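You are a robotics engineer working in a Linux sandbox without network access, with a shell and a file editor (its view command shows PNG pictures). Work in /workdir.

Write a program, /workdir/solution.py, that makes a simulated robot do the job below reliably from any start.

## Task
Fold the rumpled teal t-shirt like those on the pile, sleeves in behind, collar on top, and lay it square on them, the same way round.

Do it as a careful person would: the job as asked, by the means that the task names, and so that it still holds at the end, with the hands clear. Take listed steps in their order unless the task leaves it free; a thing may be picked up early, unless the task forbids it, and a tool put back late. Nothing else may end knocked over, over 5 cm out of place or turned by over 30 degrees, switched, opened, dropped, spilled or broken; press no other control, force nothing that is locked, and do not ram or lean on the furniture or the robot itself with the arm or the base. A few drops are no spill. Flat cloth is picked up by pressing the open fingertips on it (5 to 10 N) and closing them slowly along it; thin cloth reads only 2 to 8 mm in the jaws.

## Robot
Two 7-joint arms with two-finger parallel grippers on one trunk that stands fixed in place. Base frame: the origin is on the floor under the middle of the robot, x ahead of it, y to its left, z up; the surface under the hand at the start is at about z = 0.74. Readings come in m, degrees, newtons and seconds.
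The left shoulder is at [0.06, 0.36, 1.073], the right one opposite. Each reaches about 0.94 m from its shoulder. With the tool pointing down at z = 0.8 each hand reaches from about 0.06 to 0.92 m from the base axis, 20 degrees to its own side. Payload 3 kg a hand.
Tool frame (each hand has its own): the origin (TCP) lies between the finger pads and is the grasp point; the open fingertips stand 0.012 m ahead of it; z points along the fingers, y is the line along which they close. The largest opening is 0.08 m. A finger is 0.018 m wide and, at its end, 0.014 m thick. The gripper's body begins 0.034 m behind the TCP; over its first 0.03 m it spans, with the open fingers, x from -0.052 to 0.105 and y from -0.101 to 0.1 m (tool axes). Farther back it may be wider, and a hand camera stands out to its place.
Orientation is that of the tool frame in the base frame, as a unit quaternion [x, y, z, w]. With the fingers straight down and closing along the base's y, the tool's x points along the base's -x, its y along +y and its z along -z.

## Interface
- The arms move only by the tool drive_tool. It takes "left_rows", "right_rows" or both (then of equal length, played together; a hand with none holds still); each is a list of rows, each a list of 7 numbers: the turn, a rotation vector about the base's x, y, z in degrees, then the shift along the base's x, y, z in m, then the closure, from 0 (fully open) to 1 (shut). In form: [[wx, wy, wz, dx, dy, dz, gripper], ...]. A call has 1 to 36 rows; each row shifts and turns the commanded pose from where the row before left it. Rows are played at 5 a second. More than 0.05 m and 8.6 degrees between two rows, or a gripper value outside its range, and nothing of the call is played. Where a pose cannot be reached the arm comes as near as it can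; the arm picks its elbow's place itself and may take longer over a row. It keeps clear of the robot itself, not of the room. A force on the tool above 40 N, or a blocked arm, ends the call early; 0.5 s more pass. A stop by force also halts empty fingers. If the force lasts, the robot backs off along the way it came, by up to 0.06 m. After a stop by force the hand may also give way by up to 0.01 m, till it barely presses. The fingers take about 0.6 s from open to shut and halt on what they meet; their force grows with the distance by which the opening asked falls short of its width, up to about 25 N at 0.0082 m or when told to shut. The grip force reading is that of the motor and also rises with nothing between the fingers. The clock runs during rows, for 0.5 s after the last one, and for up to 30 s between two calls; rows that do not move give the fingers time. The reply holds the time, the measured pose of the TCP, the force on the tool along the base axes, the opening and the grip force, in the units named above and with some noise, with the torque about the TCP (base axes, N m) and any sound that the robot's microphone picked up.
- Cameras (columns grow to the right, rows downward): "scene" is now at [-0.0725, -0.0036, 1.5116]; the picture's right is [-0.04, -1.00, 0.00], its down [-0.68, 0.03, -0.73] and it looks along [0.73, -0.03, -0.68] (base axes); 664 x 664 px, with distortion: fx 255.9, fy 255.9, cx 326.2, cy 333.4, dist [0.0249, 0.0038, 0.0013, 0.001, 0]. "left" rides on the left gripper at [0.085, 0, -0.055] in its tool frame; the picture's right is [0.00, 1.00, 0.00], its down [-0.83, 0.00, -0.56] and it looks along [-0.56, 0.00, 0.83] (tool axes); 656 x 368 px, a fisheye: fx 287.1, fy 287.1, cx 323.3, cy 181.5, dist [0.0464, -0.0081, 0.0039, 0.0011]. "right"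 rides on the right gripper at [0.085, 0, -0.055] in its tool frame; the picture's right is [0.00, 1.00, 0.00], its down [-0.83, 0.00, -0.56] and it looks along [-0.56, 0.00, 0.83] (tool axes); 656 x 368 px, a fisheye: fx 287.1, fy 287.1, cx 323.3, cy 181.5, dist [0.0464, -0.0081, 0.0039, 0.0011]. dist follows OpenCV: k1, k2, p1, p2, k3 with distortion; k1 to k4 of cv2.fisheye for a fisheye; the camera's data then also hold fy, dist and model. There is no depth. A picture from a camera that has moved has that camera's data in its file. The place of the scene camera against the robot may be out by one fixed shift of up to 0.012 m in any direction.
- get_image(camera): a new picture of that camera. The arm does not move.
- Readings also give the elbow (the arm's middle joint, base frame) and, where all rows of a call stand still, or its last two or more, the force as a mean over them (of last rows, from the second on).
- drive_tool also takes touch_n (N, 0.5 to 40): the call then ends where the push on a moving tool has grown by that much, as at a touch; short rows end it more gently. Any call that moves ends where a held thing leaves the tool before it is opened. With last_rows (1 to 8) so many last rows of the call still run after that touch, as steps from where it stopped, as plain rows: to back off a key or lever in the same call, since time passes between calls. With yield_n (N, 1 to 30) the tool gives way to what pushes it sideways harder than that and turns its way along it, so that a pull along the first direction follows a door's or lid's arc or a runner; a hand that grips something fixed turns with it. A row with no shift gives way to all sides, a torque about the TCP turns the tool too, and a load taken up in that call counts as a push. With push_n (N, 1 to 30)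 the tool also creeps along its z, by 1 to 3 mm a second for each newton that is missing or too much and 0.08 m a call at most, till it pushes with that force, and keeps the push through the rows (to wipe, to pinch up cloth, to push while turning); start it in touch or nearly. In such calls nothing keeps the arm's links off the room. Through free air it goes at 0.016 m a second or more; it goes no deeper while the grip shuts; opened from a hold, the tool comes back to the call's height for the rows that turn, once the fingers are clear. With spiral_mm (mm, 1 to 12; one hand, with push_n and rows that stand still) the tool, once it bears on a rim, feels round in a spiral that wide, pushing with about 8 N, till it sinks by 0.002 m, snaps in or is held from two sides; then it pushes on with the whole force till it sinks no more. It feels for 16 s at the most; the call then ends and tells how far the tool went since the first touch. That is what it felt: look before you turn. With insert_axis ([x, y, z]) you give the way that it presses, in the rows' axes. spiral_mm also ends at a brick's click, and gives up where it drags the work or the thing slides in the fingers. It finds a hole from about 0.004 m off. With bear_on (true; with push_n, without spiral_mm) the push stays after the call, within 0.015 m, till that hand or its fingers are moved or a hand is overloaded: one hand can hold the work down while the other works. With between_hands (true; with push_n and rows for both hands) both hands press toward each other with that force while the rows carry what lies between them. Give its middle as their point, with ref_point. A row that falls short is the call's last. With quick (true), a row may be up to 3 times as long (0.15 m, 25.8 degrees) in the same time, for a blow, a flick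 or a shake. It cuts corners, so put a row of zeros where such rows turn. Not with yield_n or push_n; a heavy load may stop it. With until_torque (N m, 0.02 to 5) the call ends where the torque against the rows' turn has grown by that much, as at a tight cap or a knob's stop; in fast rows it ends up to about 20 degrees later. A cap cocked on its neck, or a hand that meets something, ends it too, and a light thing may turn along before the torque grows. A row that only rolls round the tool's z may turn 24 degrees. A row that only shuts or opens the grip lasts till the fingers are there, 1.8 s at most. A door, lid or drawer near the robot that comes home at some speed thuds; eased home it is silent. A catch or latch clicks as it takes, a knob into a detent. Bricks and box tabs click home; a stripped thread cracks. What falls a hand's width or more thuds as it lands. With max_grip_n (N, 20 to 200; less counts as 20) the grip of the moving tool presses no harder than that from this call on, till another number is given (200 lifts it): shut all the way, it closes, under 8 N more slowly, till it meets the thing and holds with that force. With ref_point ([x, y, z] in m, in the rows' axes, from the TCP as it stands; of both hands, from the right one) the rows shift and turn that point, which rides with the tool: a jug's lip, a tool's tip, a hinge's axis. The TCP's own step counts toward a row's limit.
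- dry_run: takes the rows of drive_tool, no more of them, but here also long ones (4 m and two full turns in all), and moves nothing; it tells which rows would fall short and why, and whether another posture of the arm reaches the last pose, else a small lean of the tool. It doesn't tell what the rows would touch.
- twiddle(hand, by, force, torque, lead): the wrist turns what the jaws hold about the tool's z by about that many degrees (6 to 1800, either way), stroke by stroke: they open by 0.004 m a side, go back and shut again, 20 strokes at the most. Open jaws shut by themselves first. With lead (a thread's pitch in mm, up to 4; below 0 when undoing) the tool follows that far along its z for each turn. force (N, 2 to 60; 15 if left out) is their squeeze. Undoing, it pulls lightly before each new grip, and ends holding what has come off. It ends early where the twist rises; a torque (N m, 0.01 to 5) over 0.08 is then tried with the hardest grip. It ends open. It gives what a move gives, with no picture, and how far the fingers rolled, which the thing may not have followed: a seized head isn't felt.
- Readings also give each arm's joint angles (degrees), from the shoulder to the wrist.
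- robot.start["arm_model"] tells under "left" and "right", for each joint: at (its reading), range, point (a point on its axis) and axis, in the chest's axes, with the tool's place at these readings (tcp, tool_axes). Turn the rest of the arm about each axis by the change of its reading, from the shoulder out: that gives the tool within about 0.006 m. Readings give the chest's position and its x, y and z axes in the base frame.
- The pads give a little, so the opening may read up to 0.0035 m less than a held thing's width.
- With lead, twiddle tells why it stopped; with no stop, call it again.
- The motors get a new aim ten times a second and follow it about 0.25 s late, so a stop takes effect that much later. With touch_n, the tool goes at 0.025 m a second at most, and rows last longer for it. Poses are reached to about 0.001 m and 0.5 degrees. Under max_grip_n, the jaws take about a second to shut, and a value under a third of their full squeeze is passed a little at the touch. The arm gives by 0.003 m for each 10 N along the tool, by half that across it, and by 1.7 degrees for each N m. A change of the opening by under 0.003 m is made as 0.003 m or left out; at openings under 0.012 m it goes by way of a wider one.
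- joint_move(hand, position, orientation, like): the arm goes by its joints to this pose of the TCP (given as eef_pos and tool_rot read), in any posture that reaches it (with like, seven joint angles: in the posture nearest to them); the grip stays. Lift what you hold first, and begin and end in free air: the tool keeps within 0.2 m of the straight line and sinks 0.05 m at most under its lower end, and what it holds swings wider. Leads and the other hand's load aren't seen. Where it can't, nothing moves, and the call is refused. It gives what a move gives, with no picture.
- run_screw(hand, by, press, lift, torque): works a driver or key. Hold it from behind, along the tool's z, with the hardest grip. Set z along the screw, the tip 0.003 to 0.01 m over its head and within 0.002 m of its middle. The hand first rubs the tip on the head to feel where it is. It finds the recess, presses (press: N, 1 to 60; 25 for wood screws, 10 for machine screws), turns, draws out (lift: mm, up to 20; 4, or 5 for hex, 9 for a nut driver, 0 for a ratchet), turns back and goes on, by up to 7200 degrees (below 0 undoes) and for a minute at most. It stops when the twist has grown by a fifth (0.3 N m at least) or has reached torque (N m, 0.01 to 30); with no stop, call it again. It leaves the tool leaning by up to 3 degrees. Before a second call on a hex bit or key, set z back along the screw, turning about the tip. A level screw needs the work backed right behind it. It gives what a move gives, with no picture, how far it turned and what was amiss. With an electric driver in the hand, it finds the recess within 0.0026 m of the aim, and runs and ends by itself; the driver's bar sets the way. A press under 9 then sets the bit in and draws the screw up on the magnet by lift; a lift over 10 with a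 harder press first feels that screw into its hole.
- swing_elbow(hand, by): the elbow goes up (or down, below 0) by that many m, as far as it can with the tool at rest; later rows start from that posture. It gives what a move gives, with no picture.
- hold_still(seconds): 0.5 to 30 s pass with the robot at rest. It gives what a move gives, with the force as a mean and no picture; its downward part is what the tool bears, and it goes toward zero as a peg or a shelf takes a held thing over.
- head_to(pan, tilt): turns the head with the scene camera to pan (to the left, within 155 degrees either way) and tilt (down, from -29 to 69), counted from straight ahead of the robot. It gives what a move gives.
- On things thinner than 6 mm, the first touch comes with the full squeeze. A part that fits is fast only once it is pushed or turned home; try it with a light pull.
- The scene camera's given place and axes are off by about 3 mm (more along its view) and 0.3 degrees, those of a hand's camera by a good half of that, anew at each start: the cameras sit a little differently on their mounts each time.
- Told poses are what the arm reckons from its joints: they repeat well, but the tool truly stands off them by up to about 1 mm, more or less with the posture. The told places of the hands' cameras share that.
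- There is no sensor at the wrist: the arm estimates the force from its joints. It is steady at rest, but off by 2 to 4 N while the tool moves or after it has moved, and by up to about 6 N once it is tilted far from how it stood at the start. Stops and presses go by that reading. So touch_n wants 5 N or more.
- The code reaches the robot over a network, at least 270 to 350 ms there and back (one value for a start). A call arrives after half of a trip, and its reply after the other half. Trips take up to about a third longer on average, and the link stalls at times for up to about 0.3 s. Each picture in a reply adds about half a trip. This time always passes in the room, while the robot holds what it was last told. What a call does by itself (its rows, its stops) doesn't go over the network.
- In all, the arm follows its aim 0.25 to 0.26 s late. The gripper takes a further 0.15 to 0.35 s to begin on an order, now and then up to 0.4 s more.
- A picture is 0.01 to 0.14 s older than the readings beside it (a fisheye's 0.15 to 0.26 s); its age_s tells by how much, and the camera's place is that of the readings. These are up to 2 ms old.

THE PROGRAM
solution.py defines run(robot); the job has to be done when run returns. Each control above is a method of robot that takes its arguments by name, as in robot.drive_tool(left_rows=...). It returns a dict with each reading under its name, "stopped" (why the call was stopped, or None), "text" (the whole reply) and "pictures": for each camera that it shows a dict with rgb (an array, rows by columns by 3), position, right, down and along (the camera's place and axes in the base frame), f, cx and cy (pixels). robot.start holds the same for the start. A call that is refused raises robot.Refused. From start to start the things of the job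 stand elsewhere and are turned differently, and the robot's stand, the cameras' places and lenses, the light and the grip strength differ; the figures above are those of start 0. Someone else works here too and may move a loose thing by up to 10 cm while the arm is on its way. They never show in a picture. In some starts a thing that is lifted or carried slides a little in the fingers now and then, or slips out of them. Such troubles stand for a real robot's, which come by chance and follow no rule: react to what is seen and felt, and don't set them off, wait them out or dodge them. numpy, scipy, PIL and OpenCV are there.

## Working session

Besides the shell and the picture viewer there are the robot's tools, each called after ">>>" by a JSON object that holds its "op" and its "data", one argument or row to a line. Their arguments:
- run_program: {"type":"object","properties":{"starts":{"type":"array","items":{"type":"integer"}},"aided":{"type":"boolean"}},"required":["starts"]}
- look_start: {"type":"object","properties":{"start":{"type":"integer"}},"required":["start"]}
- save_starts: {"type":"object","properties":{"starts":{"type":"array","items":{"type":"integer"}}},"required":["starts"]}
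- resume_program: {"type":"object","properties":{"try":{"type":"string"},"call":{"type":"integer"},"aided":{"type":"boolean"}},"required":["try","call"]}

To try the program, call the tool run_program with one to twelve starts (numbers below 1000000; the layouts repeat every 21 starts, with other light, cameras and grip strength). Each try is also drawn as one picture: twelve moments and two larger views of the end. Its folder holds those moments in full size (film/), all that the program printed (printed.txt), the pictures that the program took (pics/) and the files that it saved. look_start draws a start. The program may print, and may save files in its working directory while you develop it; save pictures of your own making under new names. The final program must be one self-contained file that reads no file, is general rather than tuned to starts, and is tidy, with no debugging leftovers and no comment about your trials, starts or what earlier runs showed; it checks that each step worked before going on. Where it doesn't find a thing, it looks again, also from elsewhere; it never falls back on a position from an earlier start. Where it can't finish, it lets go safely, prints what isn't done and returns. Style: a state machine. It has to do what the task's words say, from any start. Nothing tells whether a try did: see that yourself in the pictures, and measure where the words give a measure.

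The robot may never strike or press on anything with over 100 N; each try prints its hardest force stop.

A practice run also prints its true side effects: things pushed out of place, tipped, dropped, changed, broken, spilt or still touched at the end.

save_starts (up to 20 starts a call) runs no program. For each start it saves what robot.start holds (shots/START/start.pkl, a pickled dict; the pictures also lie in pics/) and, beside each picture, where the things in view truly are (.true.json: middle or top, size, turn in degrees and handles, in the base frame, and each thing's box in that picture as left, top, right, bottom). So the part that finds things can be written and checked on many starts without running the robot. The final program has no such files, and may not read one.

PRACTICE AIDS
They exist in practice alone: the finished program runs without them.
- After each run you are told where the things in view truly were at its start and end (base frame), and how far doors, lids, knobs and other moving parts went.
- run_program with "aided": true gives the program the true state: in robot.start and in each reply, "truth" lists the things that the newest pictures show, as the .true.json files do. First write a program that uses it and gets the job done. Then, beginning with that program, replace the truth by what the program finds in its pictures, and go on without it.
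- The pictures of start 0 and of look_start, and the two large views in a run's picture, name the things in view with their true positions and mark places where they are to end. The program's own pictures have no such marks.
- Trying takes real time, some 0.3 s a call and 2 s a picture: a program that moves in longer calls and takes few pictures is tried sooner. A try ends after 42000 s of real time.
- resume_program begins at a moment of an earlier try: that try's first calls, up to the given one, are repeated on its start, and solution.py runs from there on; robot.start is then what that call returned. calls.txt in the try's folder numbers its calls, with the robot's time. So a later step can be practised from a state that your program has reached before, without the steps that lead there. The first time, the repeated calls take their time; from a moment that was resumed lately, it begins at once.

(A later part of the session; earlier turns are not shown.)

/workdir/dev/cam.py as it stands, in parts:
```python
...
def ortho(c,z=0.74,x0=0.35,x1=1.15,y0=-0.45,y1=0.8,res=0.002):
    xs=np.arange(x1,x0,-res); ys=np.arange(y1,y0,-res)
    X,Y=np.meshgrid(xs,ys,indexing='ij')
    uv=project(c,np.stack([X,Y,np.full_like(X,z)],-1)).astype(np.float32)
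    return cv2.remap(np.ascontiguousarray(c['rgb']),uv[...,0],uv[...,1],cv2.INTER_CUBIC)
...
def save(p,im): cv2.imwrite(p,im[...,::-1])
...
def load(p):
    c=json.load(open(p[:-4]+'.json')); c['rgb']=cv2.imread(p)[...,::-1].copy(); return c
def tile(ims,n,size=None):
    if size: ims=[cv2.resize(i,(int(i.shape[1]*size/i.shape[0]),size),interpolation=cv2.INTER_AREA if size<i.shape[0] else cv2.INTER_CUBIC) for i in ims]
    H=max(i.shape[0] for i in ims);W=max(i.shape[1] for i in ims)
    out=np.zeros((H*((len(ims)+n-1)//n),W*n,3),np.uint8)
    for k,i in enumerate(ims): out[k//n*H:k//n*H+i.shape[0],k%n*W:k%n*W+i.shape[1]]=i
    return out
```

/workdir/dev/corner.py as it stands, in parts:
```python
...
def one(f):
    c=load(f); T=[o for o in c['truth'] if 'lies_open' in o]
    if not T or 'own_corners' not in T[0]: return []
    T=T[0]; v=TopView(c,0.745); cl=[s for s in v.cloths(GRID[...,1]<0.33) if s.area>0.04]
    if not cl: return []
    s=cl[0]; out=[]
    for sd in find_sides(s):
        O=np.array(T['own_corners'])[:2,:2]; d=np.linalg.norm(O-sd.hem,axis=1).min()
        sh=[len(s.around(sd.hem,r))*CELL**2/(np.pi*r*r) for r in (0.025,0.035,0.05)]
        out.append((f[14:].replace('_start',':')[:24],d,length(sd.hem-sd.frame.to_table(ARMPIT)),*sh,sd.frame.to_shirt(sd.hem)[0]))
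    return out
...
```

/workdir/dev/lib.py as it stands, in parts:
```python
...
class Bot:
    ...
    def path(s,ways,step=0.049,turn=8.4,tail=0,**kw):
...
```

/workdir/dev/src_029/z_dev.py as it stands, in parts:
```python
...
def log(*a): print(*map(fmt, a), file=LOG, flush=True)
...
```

```bash
cd /workdir/dev; python3 ruck.py 030; grep "^one side" /workdir/runs/030_start*/log.txt | sed 's/.*start//' | cut -c1-170; grep -H "^lay " /workdir/runs/030_start*/log.txt | sed 's/.*start//'; echo; grep -n -i -E "force|40" /workdir/runs/030_start35/log.txt | grep -v TOUCH | grep -i "forc" | cut -c1-420; grep -E "^(dry|interr|carry|pile|state (lay|fetch|ret))" /workdir/runs/030_start48/log.txt | cut -c1-330 | head -40
```

```text
030:32 p058  572 -320    9    5   12  -20  320  401  424  315   86   33 yaw -102.0 78.0
030:32 p070  572 -320   15    9   16  -20  324  396  412  317   79   34 yaw -95.0 85.0
030:32 p082  572 -320   10    0   14  -18  326  351  366  308   43   46 yaw -94.0 86.0
030:32 p094  572 -320   14    6   15  -22  311  402  420  318   84   32 yaw -94.0 86.0
030:33 p054  522 -224   11    9   16  -17  323  381  374  325   56   44 yaw -95.0 85.0
030:33 p066  522 -224   16   10   16  -18  320  397  415  312   85   34 yaw -90.0 90.0
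030:35 p050  520 -324    6    9    9  -19  325  409  423  322   87   34 yaw -106.0 74.0
030:35 p062  520 -324   10    8    8  -17  326  405  427  320   85   23 yaw -96.0 84.0
030:37 p086  572 -276   13    8   14  -20  329  395  422  306   89   33 yaw -95.0 85.0
030:38 p058  522 -322   10   14   10  -15  303  394  400  331   63   37 yaw -94.0 86.0
030:38 p070  522 -322   16   14    7  -12  318  409  413  318   91   29 yaw -91.0 89.0
030:38 p082  522 -322   17   12   14  -12  329  393  403  318   75   41 yaw -93.0 87.0
030:38 p094  522 -322   17   15   14  -11  330  394  408  318   76   35 yaw -94.0 86.0
030:39 p055  520 -222   10    6    9  -19  331  406  420  318   88   27 yaw -101.0 79.0
030:39 p067  520 -222   12   12   12  -16  320  397  419  320   77   30 yaw -94.0 86.0
030:40 p055  522 -224   17   13   11  -17  323  405  425  323   82   32 yaw -99.0 81.0
030:40 p067  522 -224   16   13   10  -16  324  411  423  320   91   25 yaw -97.0 83.0
030:41 p047  572 -222    9   15    1  -17  318  411  411  327   84   46 yaw -99.0 81.0
030:41 p059  572 -222   13   11   10  -17  319  407  412  315   92   30 yaw -91.0 89.0
030:48 p062  568 -220    8    9   10  -17  329  367  387  320   47   54 yaw -98.0 82.0
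030:48 p074  568 -220   11   11   12  -17  327  395  405  319   76   31 yaw -96.0 84.0
030:49 p076  570 -322   12    9   12  -21  325  402  419  319   83   36 yaw -97.0 83.0
030:49 p088  570 -322   14   11    2  -18  318  395  437  318   77   23 yaw -98.0 82.0
030:52 p058  570 -322    5    1    9  -23  320  415  425  313  102   26 yaw -104.0 76.0
030:52 p070  570 -322   13   10   13  -19  322  403  415  315   88   30 yaw -93.0 87.0
near right cuffdx cuffdy hemdx hemdy dist | farlen nearlen hem-cuff cuff-neck top
[-0.17 -0.02  0.06  0.31 -0.37 -0.13 -0.21  1.    0.81  0.21  0.93 -0.67]
[ 547. -280.   12.   10.   11.  -18.  322.  398.  412.  318.   79.   34.] [25. 48.  3.  4.  4.  3.  6. 14. 16.  5. 14.  7.]
32/log.txt:one side misfit 0.006371 crease -0.01026 0.0263 wavy 0.004438 hem [0.108,0.433] cuff [0.245,0.118] origin [0.834,-0.226] 96.75
32/log.txt:one side misfit 0.005153 crease 0.0006311 -0.01252 wavy 0.004715 hem [0.146,0.437] cuff [0.241,0.107] origin [0.817,-0.241] 88.5
33/log.txt:one side misfit 0.005467 crease -0.001035 0.02229 wavy 0.007681 hem [0.12,0.437] cuff [0.247,0.117] origin [0.791,-0.183] 95.5
35/log.txt:one side misfit 0.003549 crease 0.01434 0.01116 wavy 0.004909 hem [0.142,0.439] cuff [0.247,0.106] origin [0.758,-0.235] 89
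37/log.txt:one side misfit 0.005528 crease 0.007674 0.02151 wavy 0.006776 hem [0.123,0.438] cuff [0.246,0.117] origin [0.808,-0.227] 92
38/log.txt:one side misfit 0.005768 crease -0.0002576 0.03513 wavy 0.005662 hem [0.116,0.438] cuff [0.247,0.117] origin [0.788,-0.238] 95.75
38/log.txt:one side misfit 0.00589 crease 0.01179 0.005803 wavy 0.007496 hem [0.14,0.441] cuff [0.244,0.105] origin [0.774,-0.247] 90
39/log.txt:one side misfit 0.005262 crease 0.009731 0.007486 wavy 0.00762 hem [0.144,0.439] cuff [0.247,0.109] origin [0.765,-0.193] 90
40/log.txt:one side misfit 0.004229 crease 8.862e-05 0.005818 wavy 0.005786 hem [0.142,0.438] cuff [0.248,0.109] origin [0.778,-0.198] 90.75
41/log.txt:one side misfit 0.005152 crease -0.003491 -0.001083 wavy 0.007899 hem [0.149,0.438] cuff [0.242,0.106] origin [0.823,-0.204] 90.5
48/log.txt:one side misfit 0.005919 crease -0.00243 -0.001921 wavy 0.006472 hem [0.143,0.438] cuff [0.247,0.106] origin [0.821,-0.19] 91.5
49/log.txt:one side misfit 0.003373 crease 0.01415 -0.01014 wavy 0.002943 hem [0.145,0.438] cuff [0.247,0.111] origin [0.79,-0.23] 85.5
52/log.txt:one side misfit 0.005128 crease 0.001197 0.005407 wavy 0.008749 hem [0.145,0.436] cuff [0.243,0.109] origin [0.813,-0.246] 90.5
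32/log.txt:lay overhang 0.007249 error [-0.004,-0.003] ext [-0.11,-0.1] [0.113,0.094]
33/log.txt:lay overhang 0.0003622 error [-0.006,0.001] ext [-0.11,-0.089] [0.111,0.093]
37/log.txt:lay overhang 0.006779 error [-0.013,-0.005] ext [-0.118,-0.097] [0.108,0.092]
39/log.txt:lay overhang 0.007766 error [-0.0,-0.005] ext [-0.11,-0.101] [0.114,0.091]
40/log.txt:lay overhang 0.003242 error [-0.008,-0.006] ext [-0.11,-0.096] [0.11,0.088]
41/log.txt:lay overhang 0.01114 error [-0.011,0.003] ext [-0.114,-0.095] [0.103,0.104]
49/log.txt:lay overhang 0.006657 error [-0.001,-0.004] ext [-0.111,-0.094] [0.118,0.1]
52/log.txt:lay overhang 0.008383 error [-0.01,-0.005] ext [-0.113,-0.101] [0.098,0.093]

27:   c18 t=40.3 r=1035 l[0.66,0.139,0.752] F[0,0,2] w40.0 r[0.819,-0.25,0.799] F[0,-1,1] w5.3 q [7,-8,32,-44] [0,0,55,-52] ey 0.28  stopped in row 6 (left hand): the force on the tool passed its limit at 40 N (the readings are from after the stop); the commanded pose is now the measured one 
156:FORCED straighten
pile [0.795,0.538] 1.994 [0.175,0.186] 0.2257 print [0.776,0.541] 0.7827
carry 0 [0.57,0.036,0.755,-2.334,29.967,-1.222,0.072] [0.716,0.03,0.755,177.666,-2.007,0.082,0.072] [0.879,-0.007,0.98,-88.006,33.088,-32.416,0.0] [0.884,-0.153,0.98,91.994,17.892,23.224,0.0] foot [0.588,-0.09]
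state fetch_pile
pile [0.795,0.538] 2.052 [0.175,0.186] 0.2252 print [0.776,0.541] 0.7827
pile [0.7,0.212] 2.808 [0.176,0.186] 0.2232 print [0.681,0.215] 0.7827
state lay_on_pile
carry 0 [0.606,-0.015,0.755,-87.801,0.782,-20.369,0.072] [0.612,-0.166,0.755,92.199,-0.753,19.602,0.072] [0.853,0.295,1.038,-87.192,8.977,-21.116,0.0] [0.86,0.144,1.038,92.808,44.724,48.285,0.0] foot [0.578,0.206]
dry c115 right hand would fall short: row 18 (row 18: the arm is stretched; short by 0.005 m and 1.0 degrees; another posture of the arm reaches the last pose)
dry c116 right hand would fall short: row 18 (row 18: the arm is stretched; short by 0.006 m and 1.0 degrees; another posture of the arm reaches the last pose)
carry 6 [0.606,-0.015,0.755,-87.801,0.782,-20.369,0.072] [0.612,-0.166,0.755,92.199,-0.753,19.602,0.072] [0.853,0.295,1.038,-87.192,8.977,-21.116,0.0] [0.86,0.144,1.038,92.808,44.724,48.285,0.0] foot [0.578,0.206]
dry c117 right hand would fall short: row 18 (row 18: the arm is stretched; short by 0.005 m and 1.0 degrees; another posture of the arm reaches the last pose)
dry c118 right hand would fall short: row 18 (row 18: the arm is stretched; short by 0.006 m and 1.0 degrees; another posture of the arm reaches the last pose)
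carry 11 [0.606,-0.015,0.755,-87.801,0.782,-20.369,0.072] [0.612,-0.166,0.755,92.199,-0.753,19.602,0.072] [0.853,0.295,1.038,-87.192,8.977,-21.116,0.0] [0.86,0.144,1.038,92.808,44.724,48.285,0.0] foot [0.578,0.206]
dry c119 right hand would fall short: row 18 (row 18: the arm is stretched; short by 0.005 m and 1.0 degrees; another posture of the arm reaches the last pose)
dry c120 right hand would fall short: row 18 (row 18: the arm is stretched; short by 0.006 m and 1.0 degrees; another posture of the arm reaches the last pose)
interrupted the pile is out of reach
state lay_on_pile
carry 0 [0.611,-0.015,0.755,-87.889,0.75,-20.354,0.08] [0.616,-0.166,0.755,92.111,-0.723,19.618,0.08] [0.857,0.296,1.038,-87.192,8.978,-21.11,0.0] [0.864,0.145,1.038,92.808,44.787,48.186,0.0] foot [0.578,0.206]
dry c124 right hand would fall short: row 18 (row 18: the arm is stretched; short by 0.008 m and 1.0 degrees; another posture of the arm reaches the last pose)
dry c125 right hand would fall short: row 18 (row 18: the arm is stretched; short by 0.008 m and 1.0 degrees; another posture of the arm reaches the last pose)
carry 6 [0.611,-0.015,0.755,-87.889,0.75,-20.354,0.08] [0.616,-0.166,0.755,92.111,-0.723,19.618,0.08] [0.857,0.296,1.038,-87.192,8.978,-21.11,0.0] [0.864,0.145,1.038,92.808,44.787,48.186,0.0] foot [0.578,0.206]
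dry c126 right hand would fall short: row 18 (row 18: the arm is stretched; short by 0.008 m and 1.0 degrees; another posture of the arm reaches the last pose)
dry c127 right hand would fall short: row 18 (row 18: the arm is stretched; short by 0.008 m and 1.0 degrees; another posture of the arm reaches the last pose)
carry 11 [0.611,-0.015,0.755,-87.889,0.75,-20.354,0.08] [0.616,-0.166,0.755,92.111,-0.723,19.618,0.08] [0.857,0.296,1.038,-87.192,8.978,-21.11,0.0] [0.864,0.145,1.038,92.808,44.787,48.186,0.0] foot [0.578,0.206]
dry c128 right hand would fall short: row 18 (row 18: the arm is stretched; short by 0.008 m and 1.0 degrees; another posture of the arm reaches the last pose)
dry c129 right hand would fall short: row 18 (row 18: the arm is stretched; short by 0.008 m and 1.0 degrees; another posture of the arm reaches the last pose)
interrupted the pile is out of reach
state lay_on_pile
carry 0 [0.611,-0.015,0.755,-87.89,0.75,-20.354,0.08] [0.616,-0.166,0.755,92.11,-0.723,19.619,0.08] [0.857,0.296,1.038,-87.192,8.978,-21.11,0.0] [0.864,0.145,1.038,92.808,44.787,48.185,0.0] foot [0.578,0.206]
dry c132 right hand would fall short: row 18 (row 18: the arm is stretched; short by 0.008 m and 1.0 degrees; another posture of the arm reaches the last pose)
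dry c133 right hand would fall short: row 18 (row 18: the arm is stretched; short by 0.008 m and 1.0 degrees; another posture of the arm reaches the last pose)
carry 6 [0.611,-0.015,0.755,-87.89,0.75,-20.354,0.08] [0.616,-0.166,0.755,92.11,-0.723,19.619,0.08] [0.857,0.296,1.038,-87.192,8.978,-21.11,0.0] [0.864,0.145,1.038,92.808,44.787,48.185,0.0] foot [0.578,0.206]
dry c134 right hand would fall short: row 18 (row 18: the arm is stretched; short by 0.008 m and 1.0 degrees; another posture of the arm reaches the last pose)
dry c135 right hand would fall short: row 18 (row 18: the arm is stretched; short by 0.008 m and 1.0 degrees; another posture of the arm reaches the last pose)
carry 11 [0.611,-0.015,0.755,-87.89,0.75,-20.354,0.08] [0.616,-0.166,0.755,92.11,-0.723,19.619,0.08] [0.857,0.296,1.038,-87.192,8.978,-21.11,0.0] [0.864,0.145,1.038,92.808,44.787,48.185,0.0] foot [0.578,0.206]
dry c136 right hand would fall short: row 18 (row 18: the arm is stretched; short by 0.008 m and 1.0 degrees; another posture of the arm reaches the last pose)
dry c137 right hand would fall short: row 18 (row 18: the arm is stretched; short by 0.008 m and 1.0 degrees; another posture of the arm reaches the last pose)
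interrupted the pile is out of reach
state return_pile
pile [0.803,0.537] 2.289 [0.174,0.185] 0.2249 print [0.783,0.539] 0.7827
```

```bash
cd /workdir/runs; sed -n 17,34p 030_start35/log.txt | cut -c1-260; grep -E "^ *(1[5-9]|20)\b" 030_start35/calls.txt | cut -c1-400; grep -l "passed its limit" 0[12]*_start*/log.txt 030*/log.txt; echo; grep -h TOUCH 02[78]_start*/log.txt 030_start*/log.txt | python3 -c "
import sys,re,numpy as np
Z=[]
for l in sys.stdin:
    for m in re.finditer(r'[lr]\[(.*?)\] F\[(.*?)\] w([\d.]+)',l):
        z=float(m.group(1).split(',')[2]); f=int(m.group(2).split(',')[2])
        if z<0.7585 and float(m.group(3))>20: Z.append((z,f))
Z=np.array(Z); print(len(Z))
for z in np.unique(Z[:,0]): f=Z[Z[:,0]==z,1]; print(z,len(f),f.mean().round(1),f.max())
"
```

```text
   c8 t=15.1 r=50 l[0.63,0.009,1.1] F[0,-1,1] w80.1 r[0.5,-0.34,1.0] F[-1,-2,1] w80.1 q [2,3,84,30] [-5,-1,49,-47] ey 0.25 joint  
   c10 t=19.1 r=62 l[0.5,0.281,1.0] F[-3,-1,0] w80.1 r[0.776,-0.066,0.791] F[0,0,-1] w49.8 q [-6,-2,48,-38] [7,-8,57,-89] ey 0.36   
   c11 t=21.9 r=170 l[0.5,0.281,1.0] F[-3,-1,0] w80.1 r[0.776,-0.065,0.754] F[1,1,3] w49.8 q [-6,-2,48,-38] [7,-8,55,-89] ey 0.36  TOUCH 
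   c12 t=24.0 r=274 l[0.5,0.281,1.0] F[-3,-1,0] w80.1 r[0.776,-0.066,0.754] F[0,0,5] w5.3 q [-6,-2,48,-38] [7,-8,55,-90] ey 0.36   
state trail
   c13 t=25.4 r=351 l[0.5,0.281,1.0] F[-3,-1,0] w80.1 r[0.776,-0.066,0.842] F[1,2,0] w5.3 q [-6,-2,48,-38] [8,-8,60,-90] ey 0.36   
   c14 t=33.7 r=703 l[0.63,0.128,1.1] F[-1,-1,0] w80.1 r[0.819,-0.25,0.799] F[1,-1,1] w5.3 q [0,3,79,21] [0,0,55,-52] ey 0.30   
   c15 pic p015_trail_left (0.35)
length 0.4213
   c17 t=38.1 r=926 l[0.661,0.138,0.777] F[0,-1,1] w40.0 r[0.819,-0.25,0.799] F[0,-1,2] w5.3 q [7,-8,34,-44] [0,0,55,-52] ey 0.29   
   c18 t=40.3 r=1035 l[0.66,0.139,0.752] F[0,0,2] w40.0 r[0.819,-0.25,0.799] F[0,-1,1] w5.3 q [7,-8,32,-44] [0,0,55,-52] ey 0.28  stopped in row 6 (left hand): the force on the tool passed its limit at 40 N (the readings are from after the stop); the commanded
   c19 t=42.4 r=1143 l[0.661,0.139,0.752] F[-1,0,6] w3.1 r[0.819,-0.25,0.799] F[0,-1,1] w5.3 q [6,-8,32,-44] [0,0,55,-52] ey 0.28   
state spread
   c20 t=43.9 r=1215 l[0.66,0.139,0.85] F[0,-2,0] w3.1 r[0.819,-0.25,0.899] F[-3,-2,0] w5.3 q [9,-7,41,-44] [0,0,63,-52] ey 0.30   
   c21 t=45.4 r=1275 l[0.66,0.139,0.851] F[-1,-2,0] w3.1 r[0.819,-0.25,0.899] F[-3,-1,0] w5.3 q [2,-1,40,-48] [0,0,63,-52] ey 0.28 joint  
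   c22 t=49.3 r=1432 l[0.441,0.22,1.14] F[0,-1,1] w3.1 r[0.441,-0.18,1.139] F[-2,1,-1] w5.3 q [2,1,71,-51] [8,3,71,-48] ey 0.38   
   c23 t=52.3 r=1543 l[0.442,0.27,1.139] F[-1,-4,1] w3.1 r[0.441,-0.23,1.139] F[1,4,-1] w5.3 q [-2,-1,72,-56] [4,2,71,-53] ey 0.38   
span 0.4213 0.4913
15 34.2 s get_image
16 35.0 s dry_run
17 38.1 s drive_tool
18 40.3 s drive_tool
19 42.4 s drive_tool
20 43.9 s drive_tool
014_start10/log.txt
016_start5/log.txt
023_start1/log.txt
023_start10/log.txt
023_start2/log.txt
023_start3/log.txt
023_start4/log.txt
023_start5/log.txt
023_start6/log.txt
023_start7/log.txt
023_start8/log.txt
024_start10/log.txt
024_start2/log.txt
024_start7/log.txt
024_start9/log.txt
030_start35/log.txt

715
0.752 7 1.4 4.0
0.753 9 0.8 3.0
0.754 70 1.5 4.0
0.755 313 1.6 5.0
0.756 171 1.7 6.0
0.757 75 1.3 5.0
0.758 70 1.8 4.0
```

```bash
cd /workdir/dev; python3 - <<'E'
import glob,os
from cam import *
ims=[]
for k,calls in ((38,(112,123,134,146)),(35,(80,91,102,113)),(32,(112,123,135,148)),(48,(91,102)),(52,(99,111))):
    for c in calls:
        f=glob.glob(f'/workdir/runs/030_start{k}/p{c:03d}_*.png')[0]; C=load(f)
        pk='packet' in f
        x0=0.5; y0=-0.2 if pk else -0.3
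        y0=-0.23 if pk else (-0.24 if k==48 else -0.3)
        im=ortho(C,0.75,x0,x0+0.36,y0,y0+0.32,0.001).astype(np.float32)
        r,g,b=np.moveaxis(im,-1,0); m=(r<0.7*np.minimum(g,b)-4); v=(g+b)/2; med=np.median(v[m]); s=np.clip(150+(v/med-1)*330,0,255); im[m]=np.stack([s*.55,s,s],-1)[m]
        im=np.ascontiguousarray(np.clip(im,0,255).astype(np.uint8))
        for o in C['truth']:
            if 'own_corners' in o:
                for i,p in enumerate(o['own_corners']): cv2.circle(im,(int((y0+0.32-p[1])*1000),int((x0+.36-p[0])*1000)),4,(255,0,0) if i<2 else (255,0,255),-1)
        cv2.putText(im,f'{k} {os.path.basename(f)[:11]}',(5,350),0,0.7,(255,255,0),2); ims.append(im)
save('o.png',tile(ims,4,360))
E
```

```text
(no output)
```

View /workdir/dev/o.png

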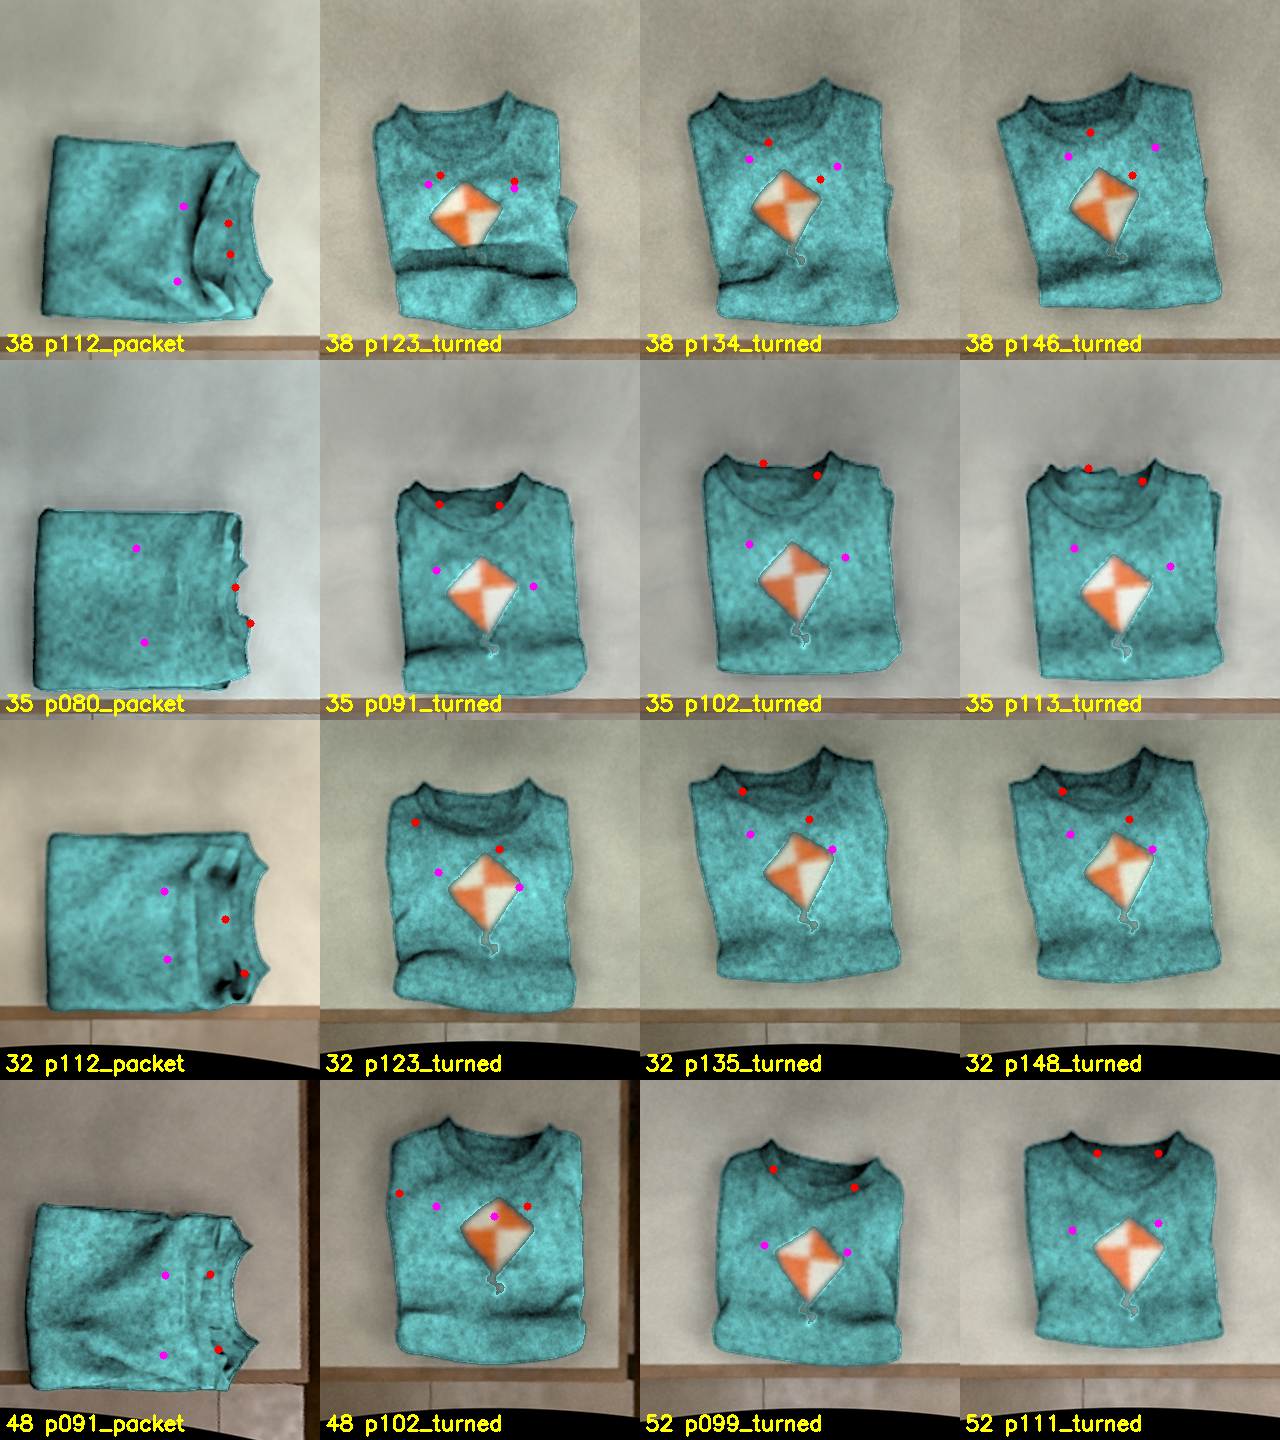

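```bash
cd /workdir/dev; grep -E "^(length|sides|try|interr|face)" /workdir/runs/030_start34/log.txt | cut -c1-200; grep -E "^(length|sides|face)" /workdir/runs/030_start37/log.txt | cut -c1-200 | head -12; python3 top.py 030 4 300 34:52 34:63 34:76 34:88 34:100 37:32 37:44 37:62; cp o.png o1.png; python3 laid.py 030 32,33,37,39,40,41,49,52 4 360 2>&1 | tail -12
```

```text
sides ()
length 0.3088
length 0.3897
length 0.414
length 0.4209
sides (([0.556,0.157] [0.878,0.282] True))
try 65.69 right True [0.872,0.27,0.755,-131.139,17.763,20.334,0.035] [0.569,0.144,0.755,33.861,15.777,10.586,0.035] 0.1524
interrupted the fingers missed the cloth
sides (([0.559,0.159] [0.882,0.28] True))
try 41.72 right True [0.868,0.258,0.755,-148.496,11.936,7.316,0.035] [0.574,0.143,0.755,31.504,16.2,9.929,0.035] 0.1735
face up False yaws {'left': -90, 'right': 90} sleeve right
sides (([0.539,-0.094] [0.656,0.162] False))
try -61.16 right True [0.666,0.152,0.755,-95.26,-0.0,-0.0,0.035] [0.557,-0.096,0.755,84.74,0.0,0.0,0.035] 0.2702
face up True yaws {'left': -90, 'right': 90} sleeve right
sides (([0.618,0.174] [0.516,-0.128] True))
try -66.88 left False [0.632,0.163,0.755,-124.076,-0.0,-0.0,0.035] [0.535,-0.123,0.755,55.924,0.0,0.0,0.035] 0.3019
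face up False yaws {'left': -90, 'right': 90} sleeve left
sides ()
sides ()
length 0.4149
length 0.4686
sides (([0.603,-0.096] [0.876,-0.258] True))
face up False yaws {'left': -90, 'right': 90} sleeve left
sides ()
length 0.4493
sides (([0.566,0.14] [0.878,0.272] True))
face up True yaws {'left': -90, 'right': 90} sleeve right
sides (([0.562,-0.157] [0.672,0.172] True))
face up False yaws {'left': -90, 'right': 90} sleeve right
sides (([0.558,-0.119] [0.67,0.206] True))
8
32 corners [[-0.095, -0.087], [0.097, -0.097], [0.099, 0.091], [-0.091, 0.092]] neck [0.105, 0.003] hem [[0.08, 0.039], [0.044, -0.02]] top 0.821
33 corners [[-0.095, -0.082], [0.1, -0.083], [0.103, 0.086], [-0.088, 0.088]] neck [0.107, 0.006] hem [[0.079, 0.041], [0.06, -0.008]] top 0.823
37 corners [[-0.117, -0.083], [0.084, -0.094], [0.099, 0.085], [-0.098, 0.085]] neck [0.1, 0.004] hem [[0.093, 0.029], [0.038, -0.03]] top 0.823
39 corners [[0.083, -0.101], [0.106, 0.073], [-0.086, 0.088], [-0.107, -0.084]] neck [0.104, -0.006] hem [[0.09, 0.022], [0.062, -0.024]] top 0.822
40 corners [[-0.103, -0.083], [0.091, -0.096], [0.087, 0.092], [-0.097, 0.08]] neck [0.102, 0.001] hem [[0.082, 0.013], [0.053, -0.031]] top 0.821
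41 corners [[-0.108, -0.082], [0.087, -0.094], [0.083, 0.103], [-0.102, 0.088]] neck [0.099, -0.004] hem [[0.069, 0.037], [0.075, -0.016]] top 0.816
49 corners [[-0.106, -0.086], [0.101, -0.088], [0.107, 0.088], [-0.087, 0.083]] neck [0.113, 0.01] hem [[0.101, 0.077], [0.049, -0.027]] top 0.82
52 corners [[-0.107, -0.095], [0.072, -0.102], [0.081, 0.085], [-0.099, 0.09]] neck [0.087, -0.014] hem [[0.075, 0.012], [0.068, -0.017]] top 0.82
8
```

View /workdir/dev/o1.png

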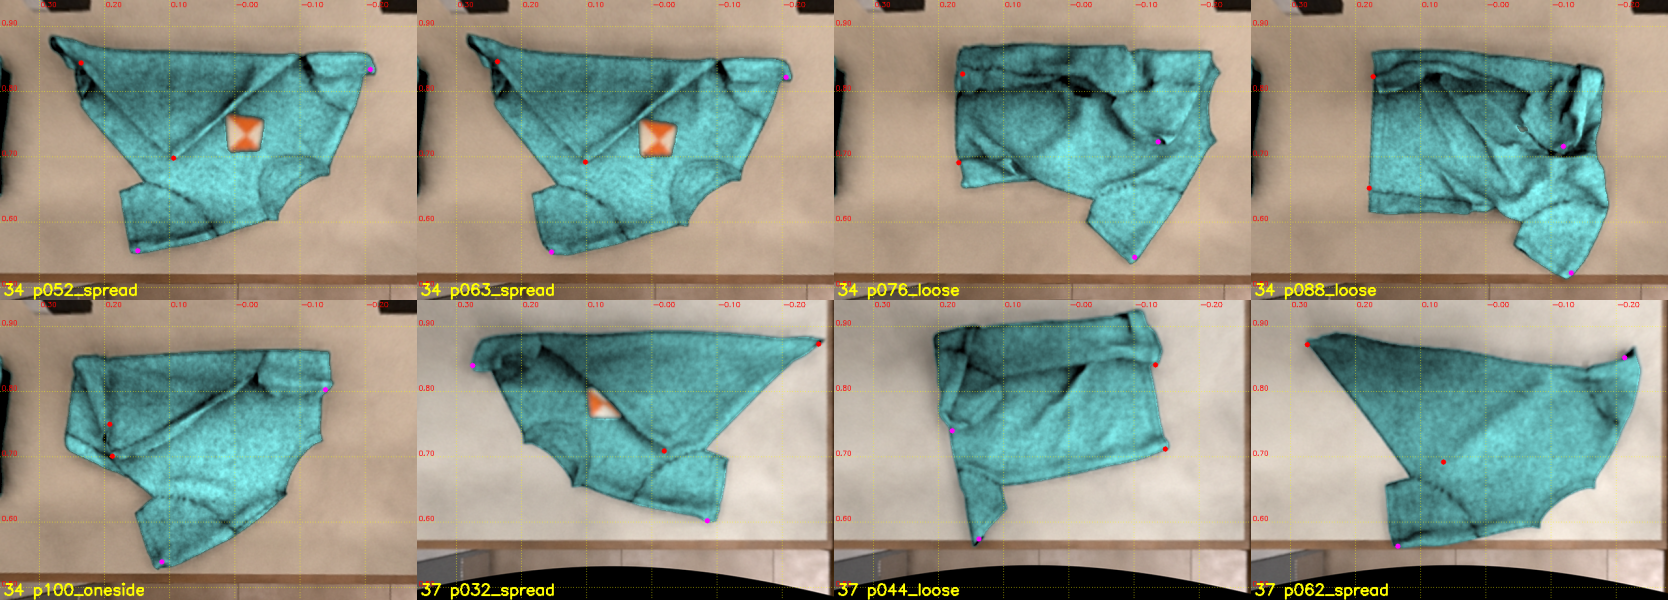

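View /workdir/dev/o.png

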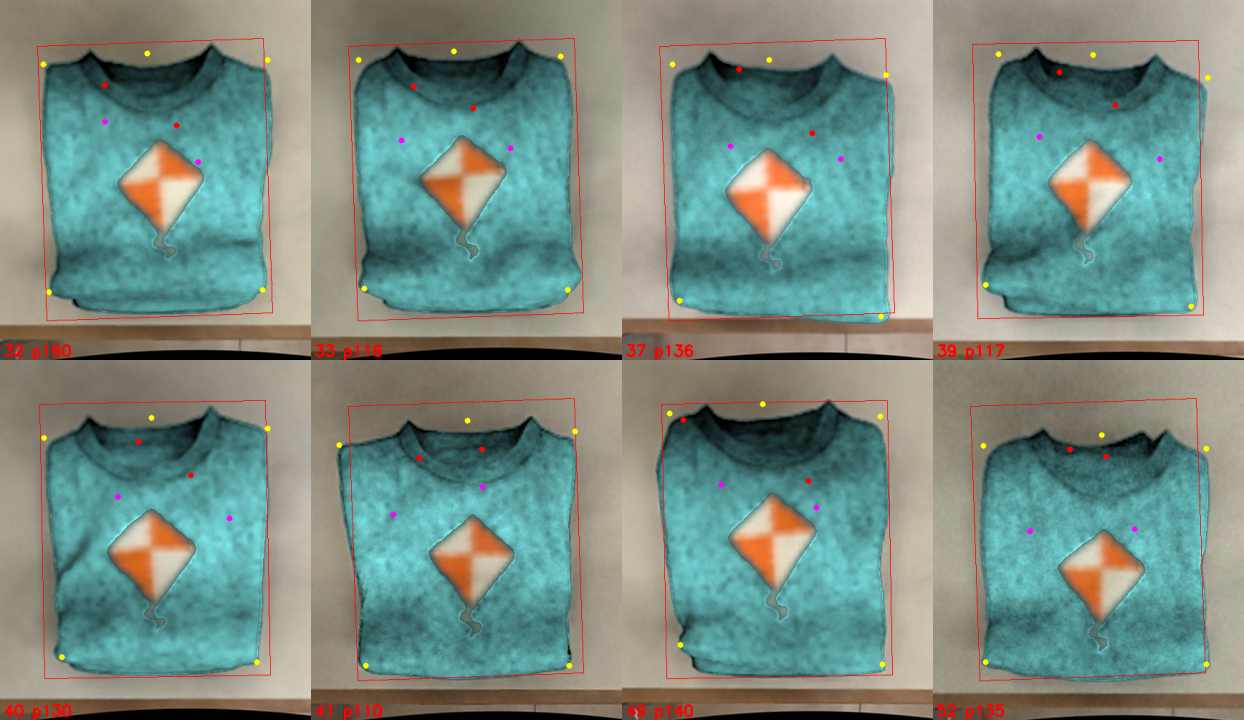

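```bash
cd /workdir/dev; python3 - <<'E'
import re,glob,numpy as np
for d in sorted(glob.glob('/workdir/runs/028_start*')+glob.glob('/workdir/runs/030_start*')):
    L=open(d+'/log.txt').read().split('\n'); st=None
    for l in L:
        if l.startswith('state'): st=l.split()[1]
        if l.startswith('box'): bl=float(l.split()[7])
        if l.startswith('carry') and st=='lay_on_pile': c=l; cl=bl
        if l.startswith('lay '):
            A=[np.array(eval(x)) for x in re.findall(r'\[.*?\]',c)]
            drag=(A[2][0]+A[3][0])/2-A[4][0]-0.054-(cl-0.015)
            print(d[-11:],'L %.3f drag %.3f'%(cl,drag),'R first',A[3][[0,1,2]],'lean %.0f'%np.hypot(*A[3][4:6]),l[4:])
E
```

```text
028_start23 L 0.203 drag 0.005 R first [0.803 0.082 0.995] lean 34 overhang 0.02775 error [-0.005,0.005] ext [-0.139,-0.091] [0.108,0.1]
028_start23 L 0.219 drag 0.005 R first [0.811 0.088 1.011] lean 38 overhang 0.006979 error [-0.005,0.003] ext [-0.118,-0.091] [0.106,0.097]
028_start24 L 0.238 drag -0.006 R first [0.818 0.147 1.031] lean 57 overhang 0.01373 error [-0.016,-0.002] ext [-0.126,-0.095] [0.109,0.097]
028_start24 L 0.230 drag 0.005 R first [0.824 0.148 1.022] lean 64 overhang 0.01161 error [-0.013,0.001] ext [-0.111,-0.097] [0.105,0.105]
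028_start25 L 0.217 drag 0.005 R first [0.815 0.138 1.012] lean 51 overhang 0.006603 error [-0.007,-0.002] ext [-0.118,-0.101] [0.112,0.099]
028_start26 L 0.210 drag 0.005 R first [0.813 0.087 1.002] lean 37 overhang 0.02037 error [-0.008,-0.005] ext [-0.132,-0.095] [0.102,0.097]
028_start26 L 0.229 drag 0.005 R first [0.822 0.095 1.02 ] lean 43 overhang 0.01093 error [-0.007,-0.007] ext [-0.11,-0.104] [0.114,0.092]
028_start26 L 0.222 drag 0.005 R first [0.819 0.095 1.014] lean 41 overhang 0.01093 error [-0.01,-0.002] ext [-0.111,-0.104] [0.104,0.1]
028_start29 L 0.224 drag 0.005 R first [0.816 0.089 1.017] lean 39 overhang 0.003774 error [-0.004,0.002] ext [-0.111,-0.095] [0.115,0.096]
028_start30 L 0.226 drag 0.005 R first [0.818 0.084 1.021] lean 39 overhang 0.006468 error [-0.014,0.003] ext [-0.115,-0.088] [0.101,0.099]
028_start43 L 0.226 drag 0.005 R first [0.821 0.142 1.016] lean 57 overhang 0.004972 error [-0.013,0.0] ext [-0.11,-0.095] [0.101,0.098]
028_start44 L 0.231 drag 0.005 R first [0.819 0.085 1.026] lean 39 overhang 0.001554 error [-0.007,-0.003] ext [-0.109,-0.09] [0.113,0.092]
028_start63 L 0.224 drag 0.005 R first [0.846 0.09  1.013] lean 52 overhang 0.01178 error [-0.008,-0.001] ext [-0.11,-0.103] [0.11,0.104]
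030_start32 L 0.228 drag 0.005 R first [0.86  0.084 1.018] lean 61 overhang 0.007249 error [-0.004,-0.003] ext [-0.11,-0.1] [0.113,0.094]
030_start33 L 0.225 drag 0.005 R first [0.82  0.143 1.02 ] lean 57 overhang 0.0003622 error [-0.006,0.001] ext [-0.11,-0.089] [0.111,0.093]
030_start37 L 0.234 drag 0.015 R first [0.862 0.089 1.03 ] lean 65 overhang 0.006779 error [-0.013,-0.005] ext [-0.118,-0.097] [0.108,0.092]
030_start39 L 0.211 drag 0.015 R first [0.821 0.143 1.003] lean 57 overhang 0.007766 error [-0.0,-0.005] ext [-0.11,-0.101] [0.114,0.091]
030_start40 L 0.234 drag 0.004 R first [0.824 0.145 1.027] lean 61 overhang 0.003242 error [-0.008,-0.006] ext [-0.11,-0.096] [0.11,0.088]
030_start41 L 0.230 drag -0.005 R first [0.853 0.145 1.021] lean 66 overhang 0.01114 error [-0.011,0.003] ext [-0.114,-0.095] [0.103,0.104]
030_start49 L 0.225 drag 0.005 R first [0.856 0.084 1.017] lean 58 overhang 0.006657 error [-0.001,-0.004] ext [-0.111,-0.094] [0.118,0.1]
030_start52 L 0.217 drag 0.005 R first [0.855 0.084 1.01 ] lean 56 overhang 0.008383 error [-0.01,-0.005] ext [-0.113,-0.101] [0.098,0.093]
```

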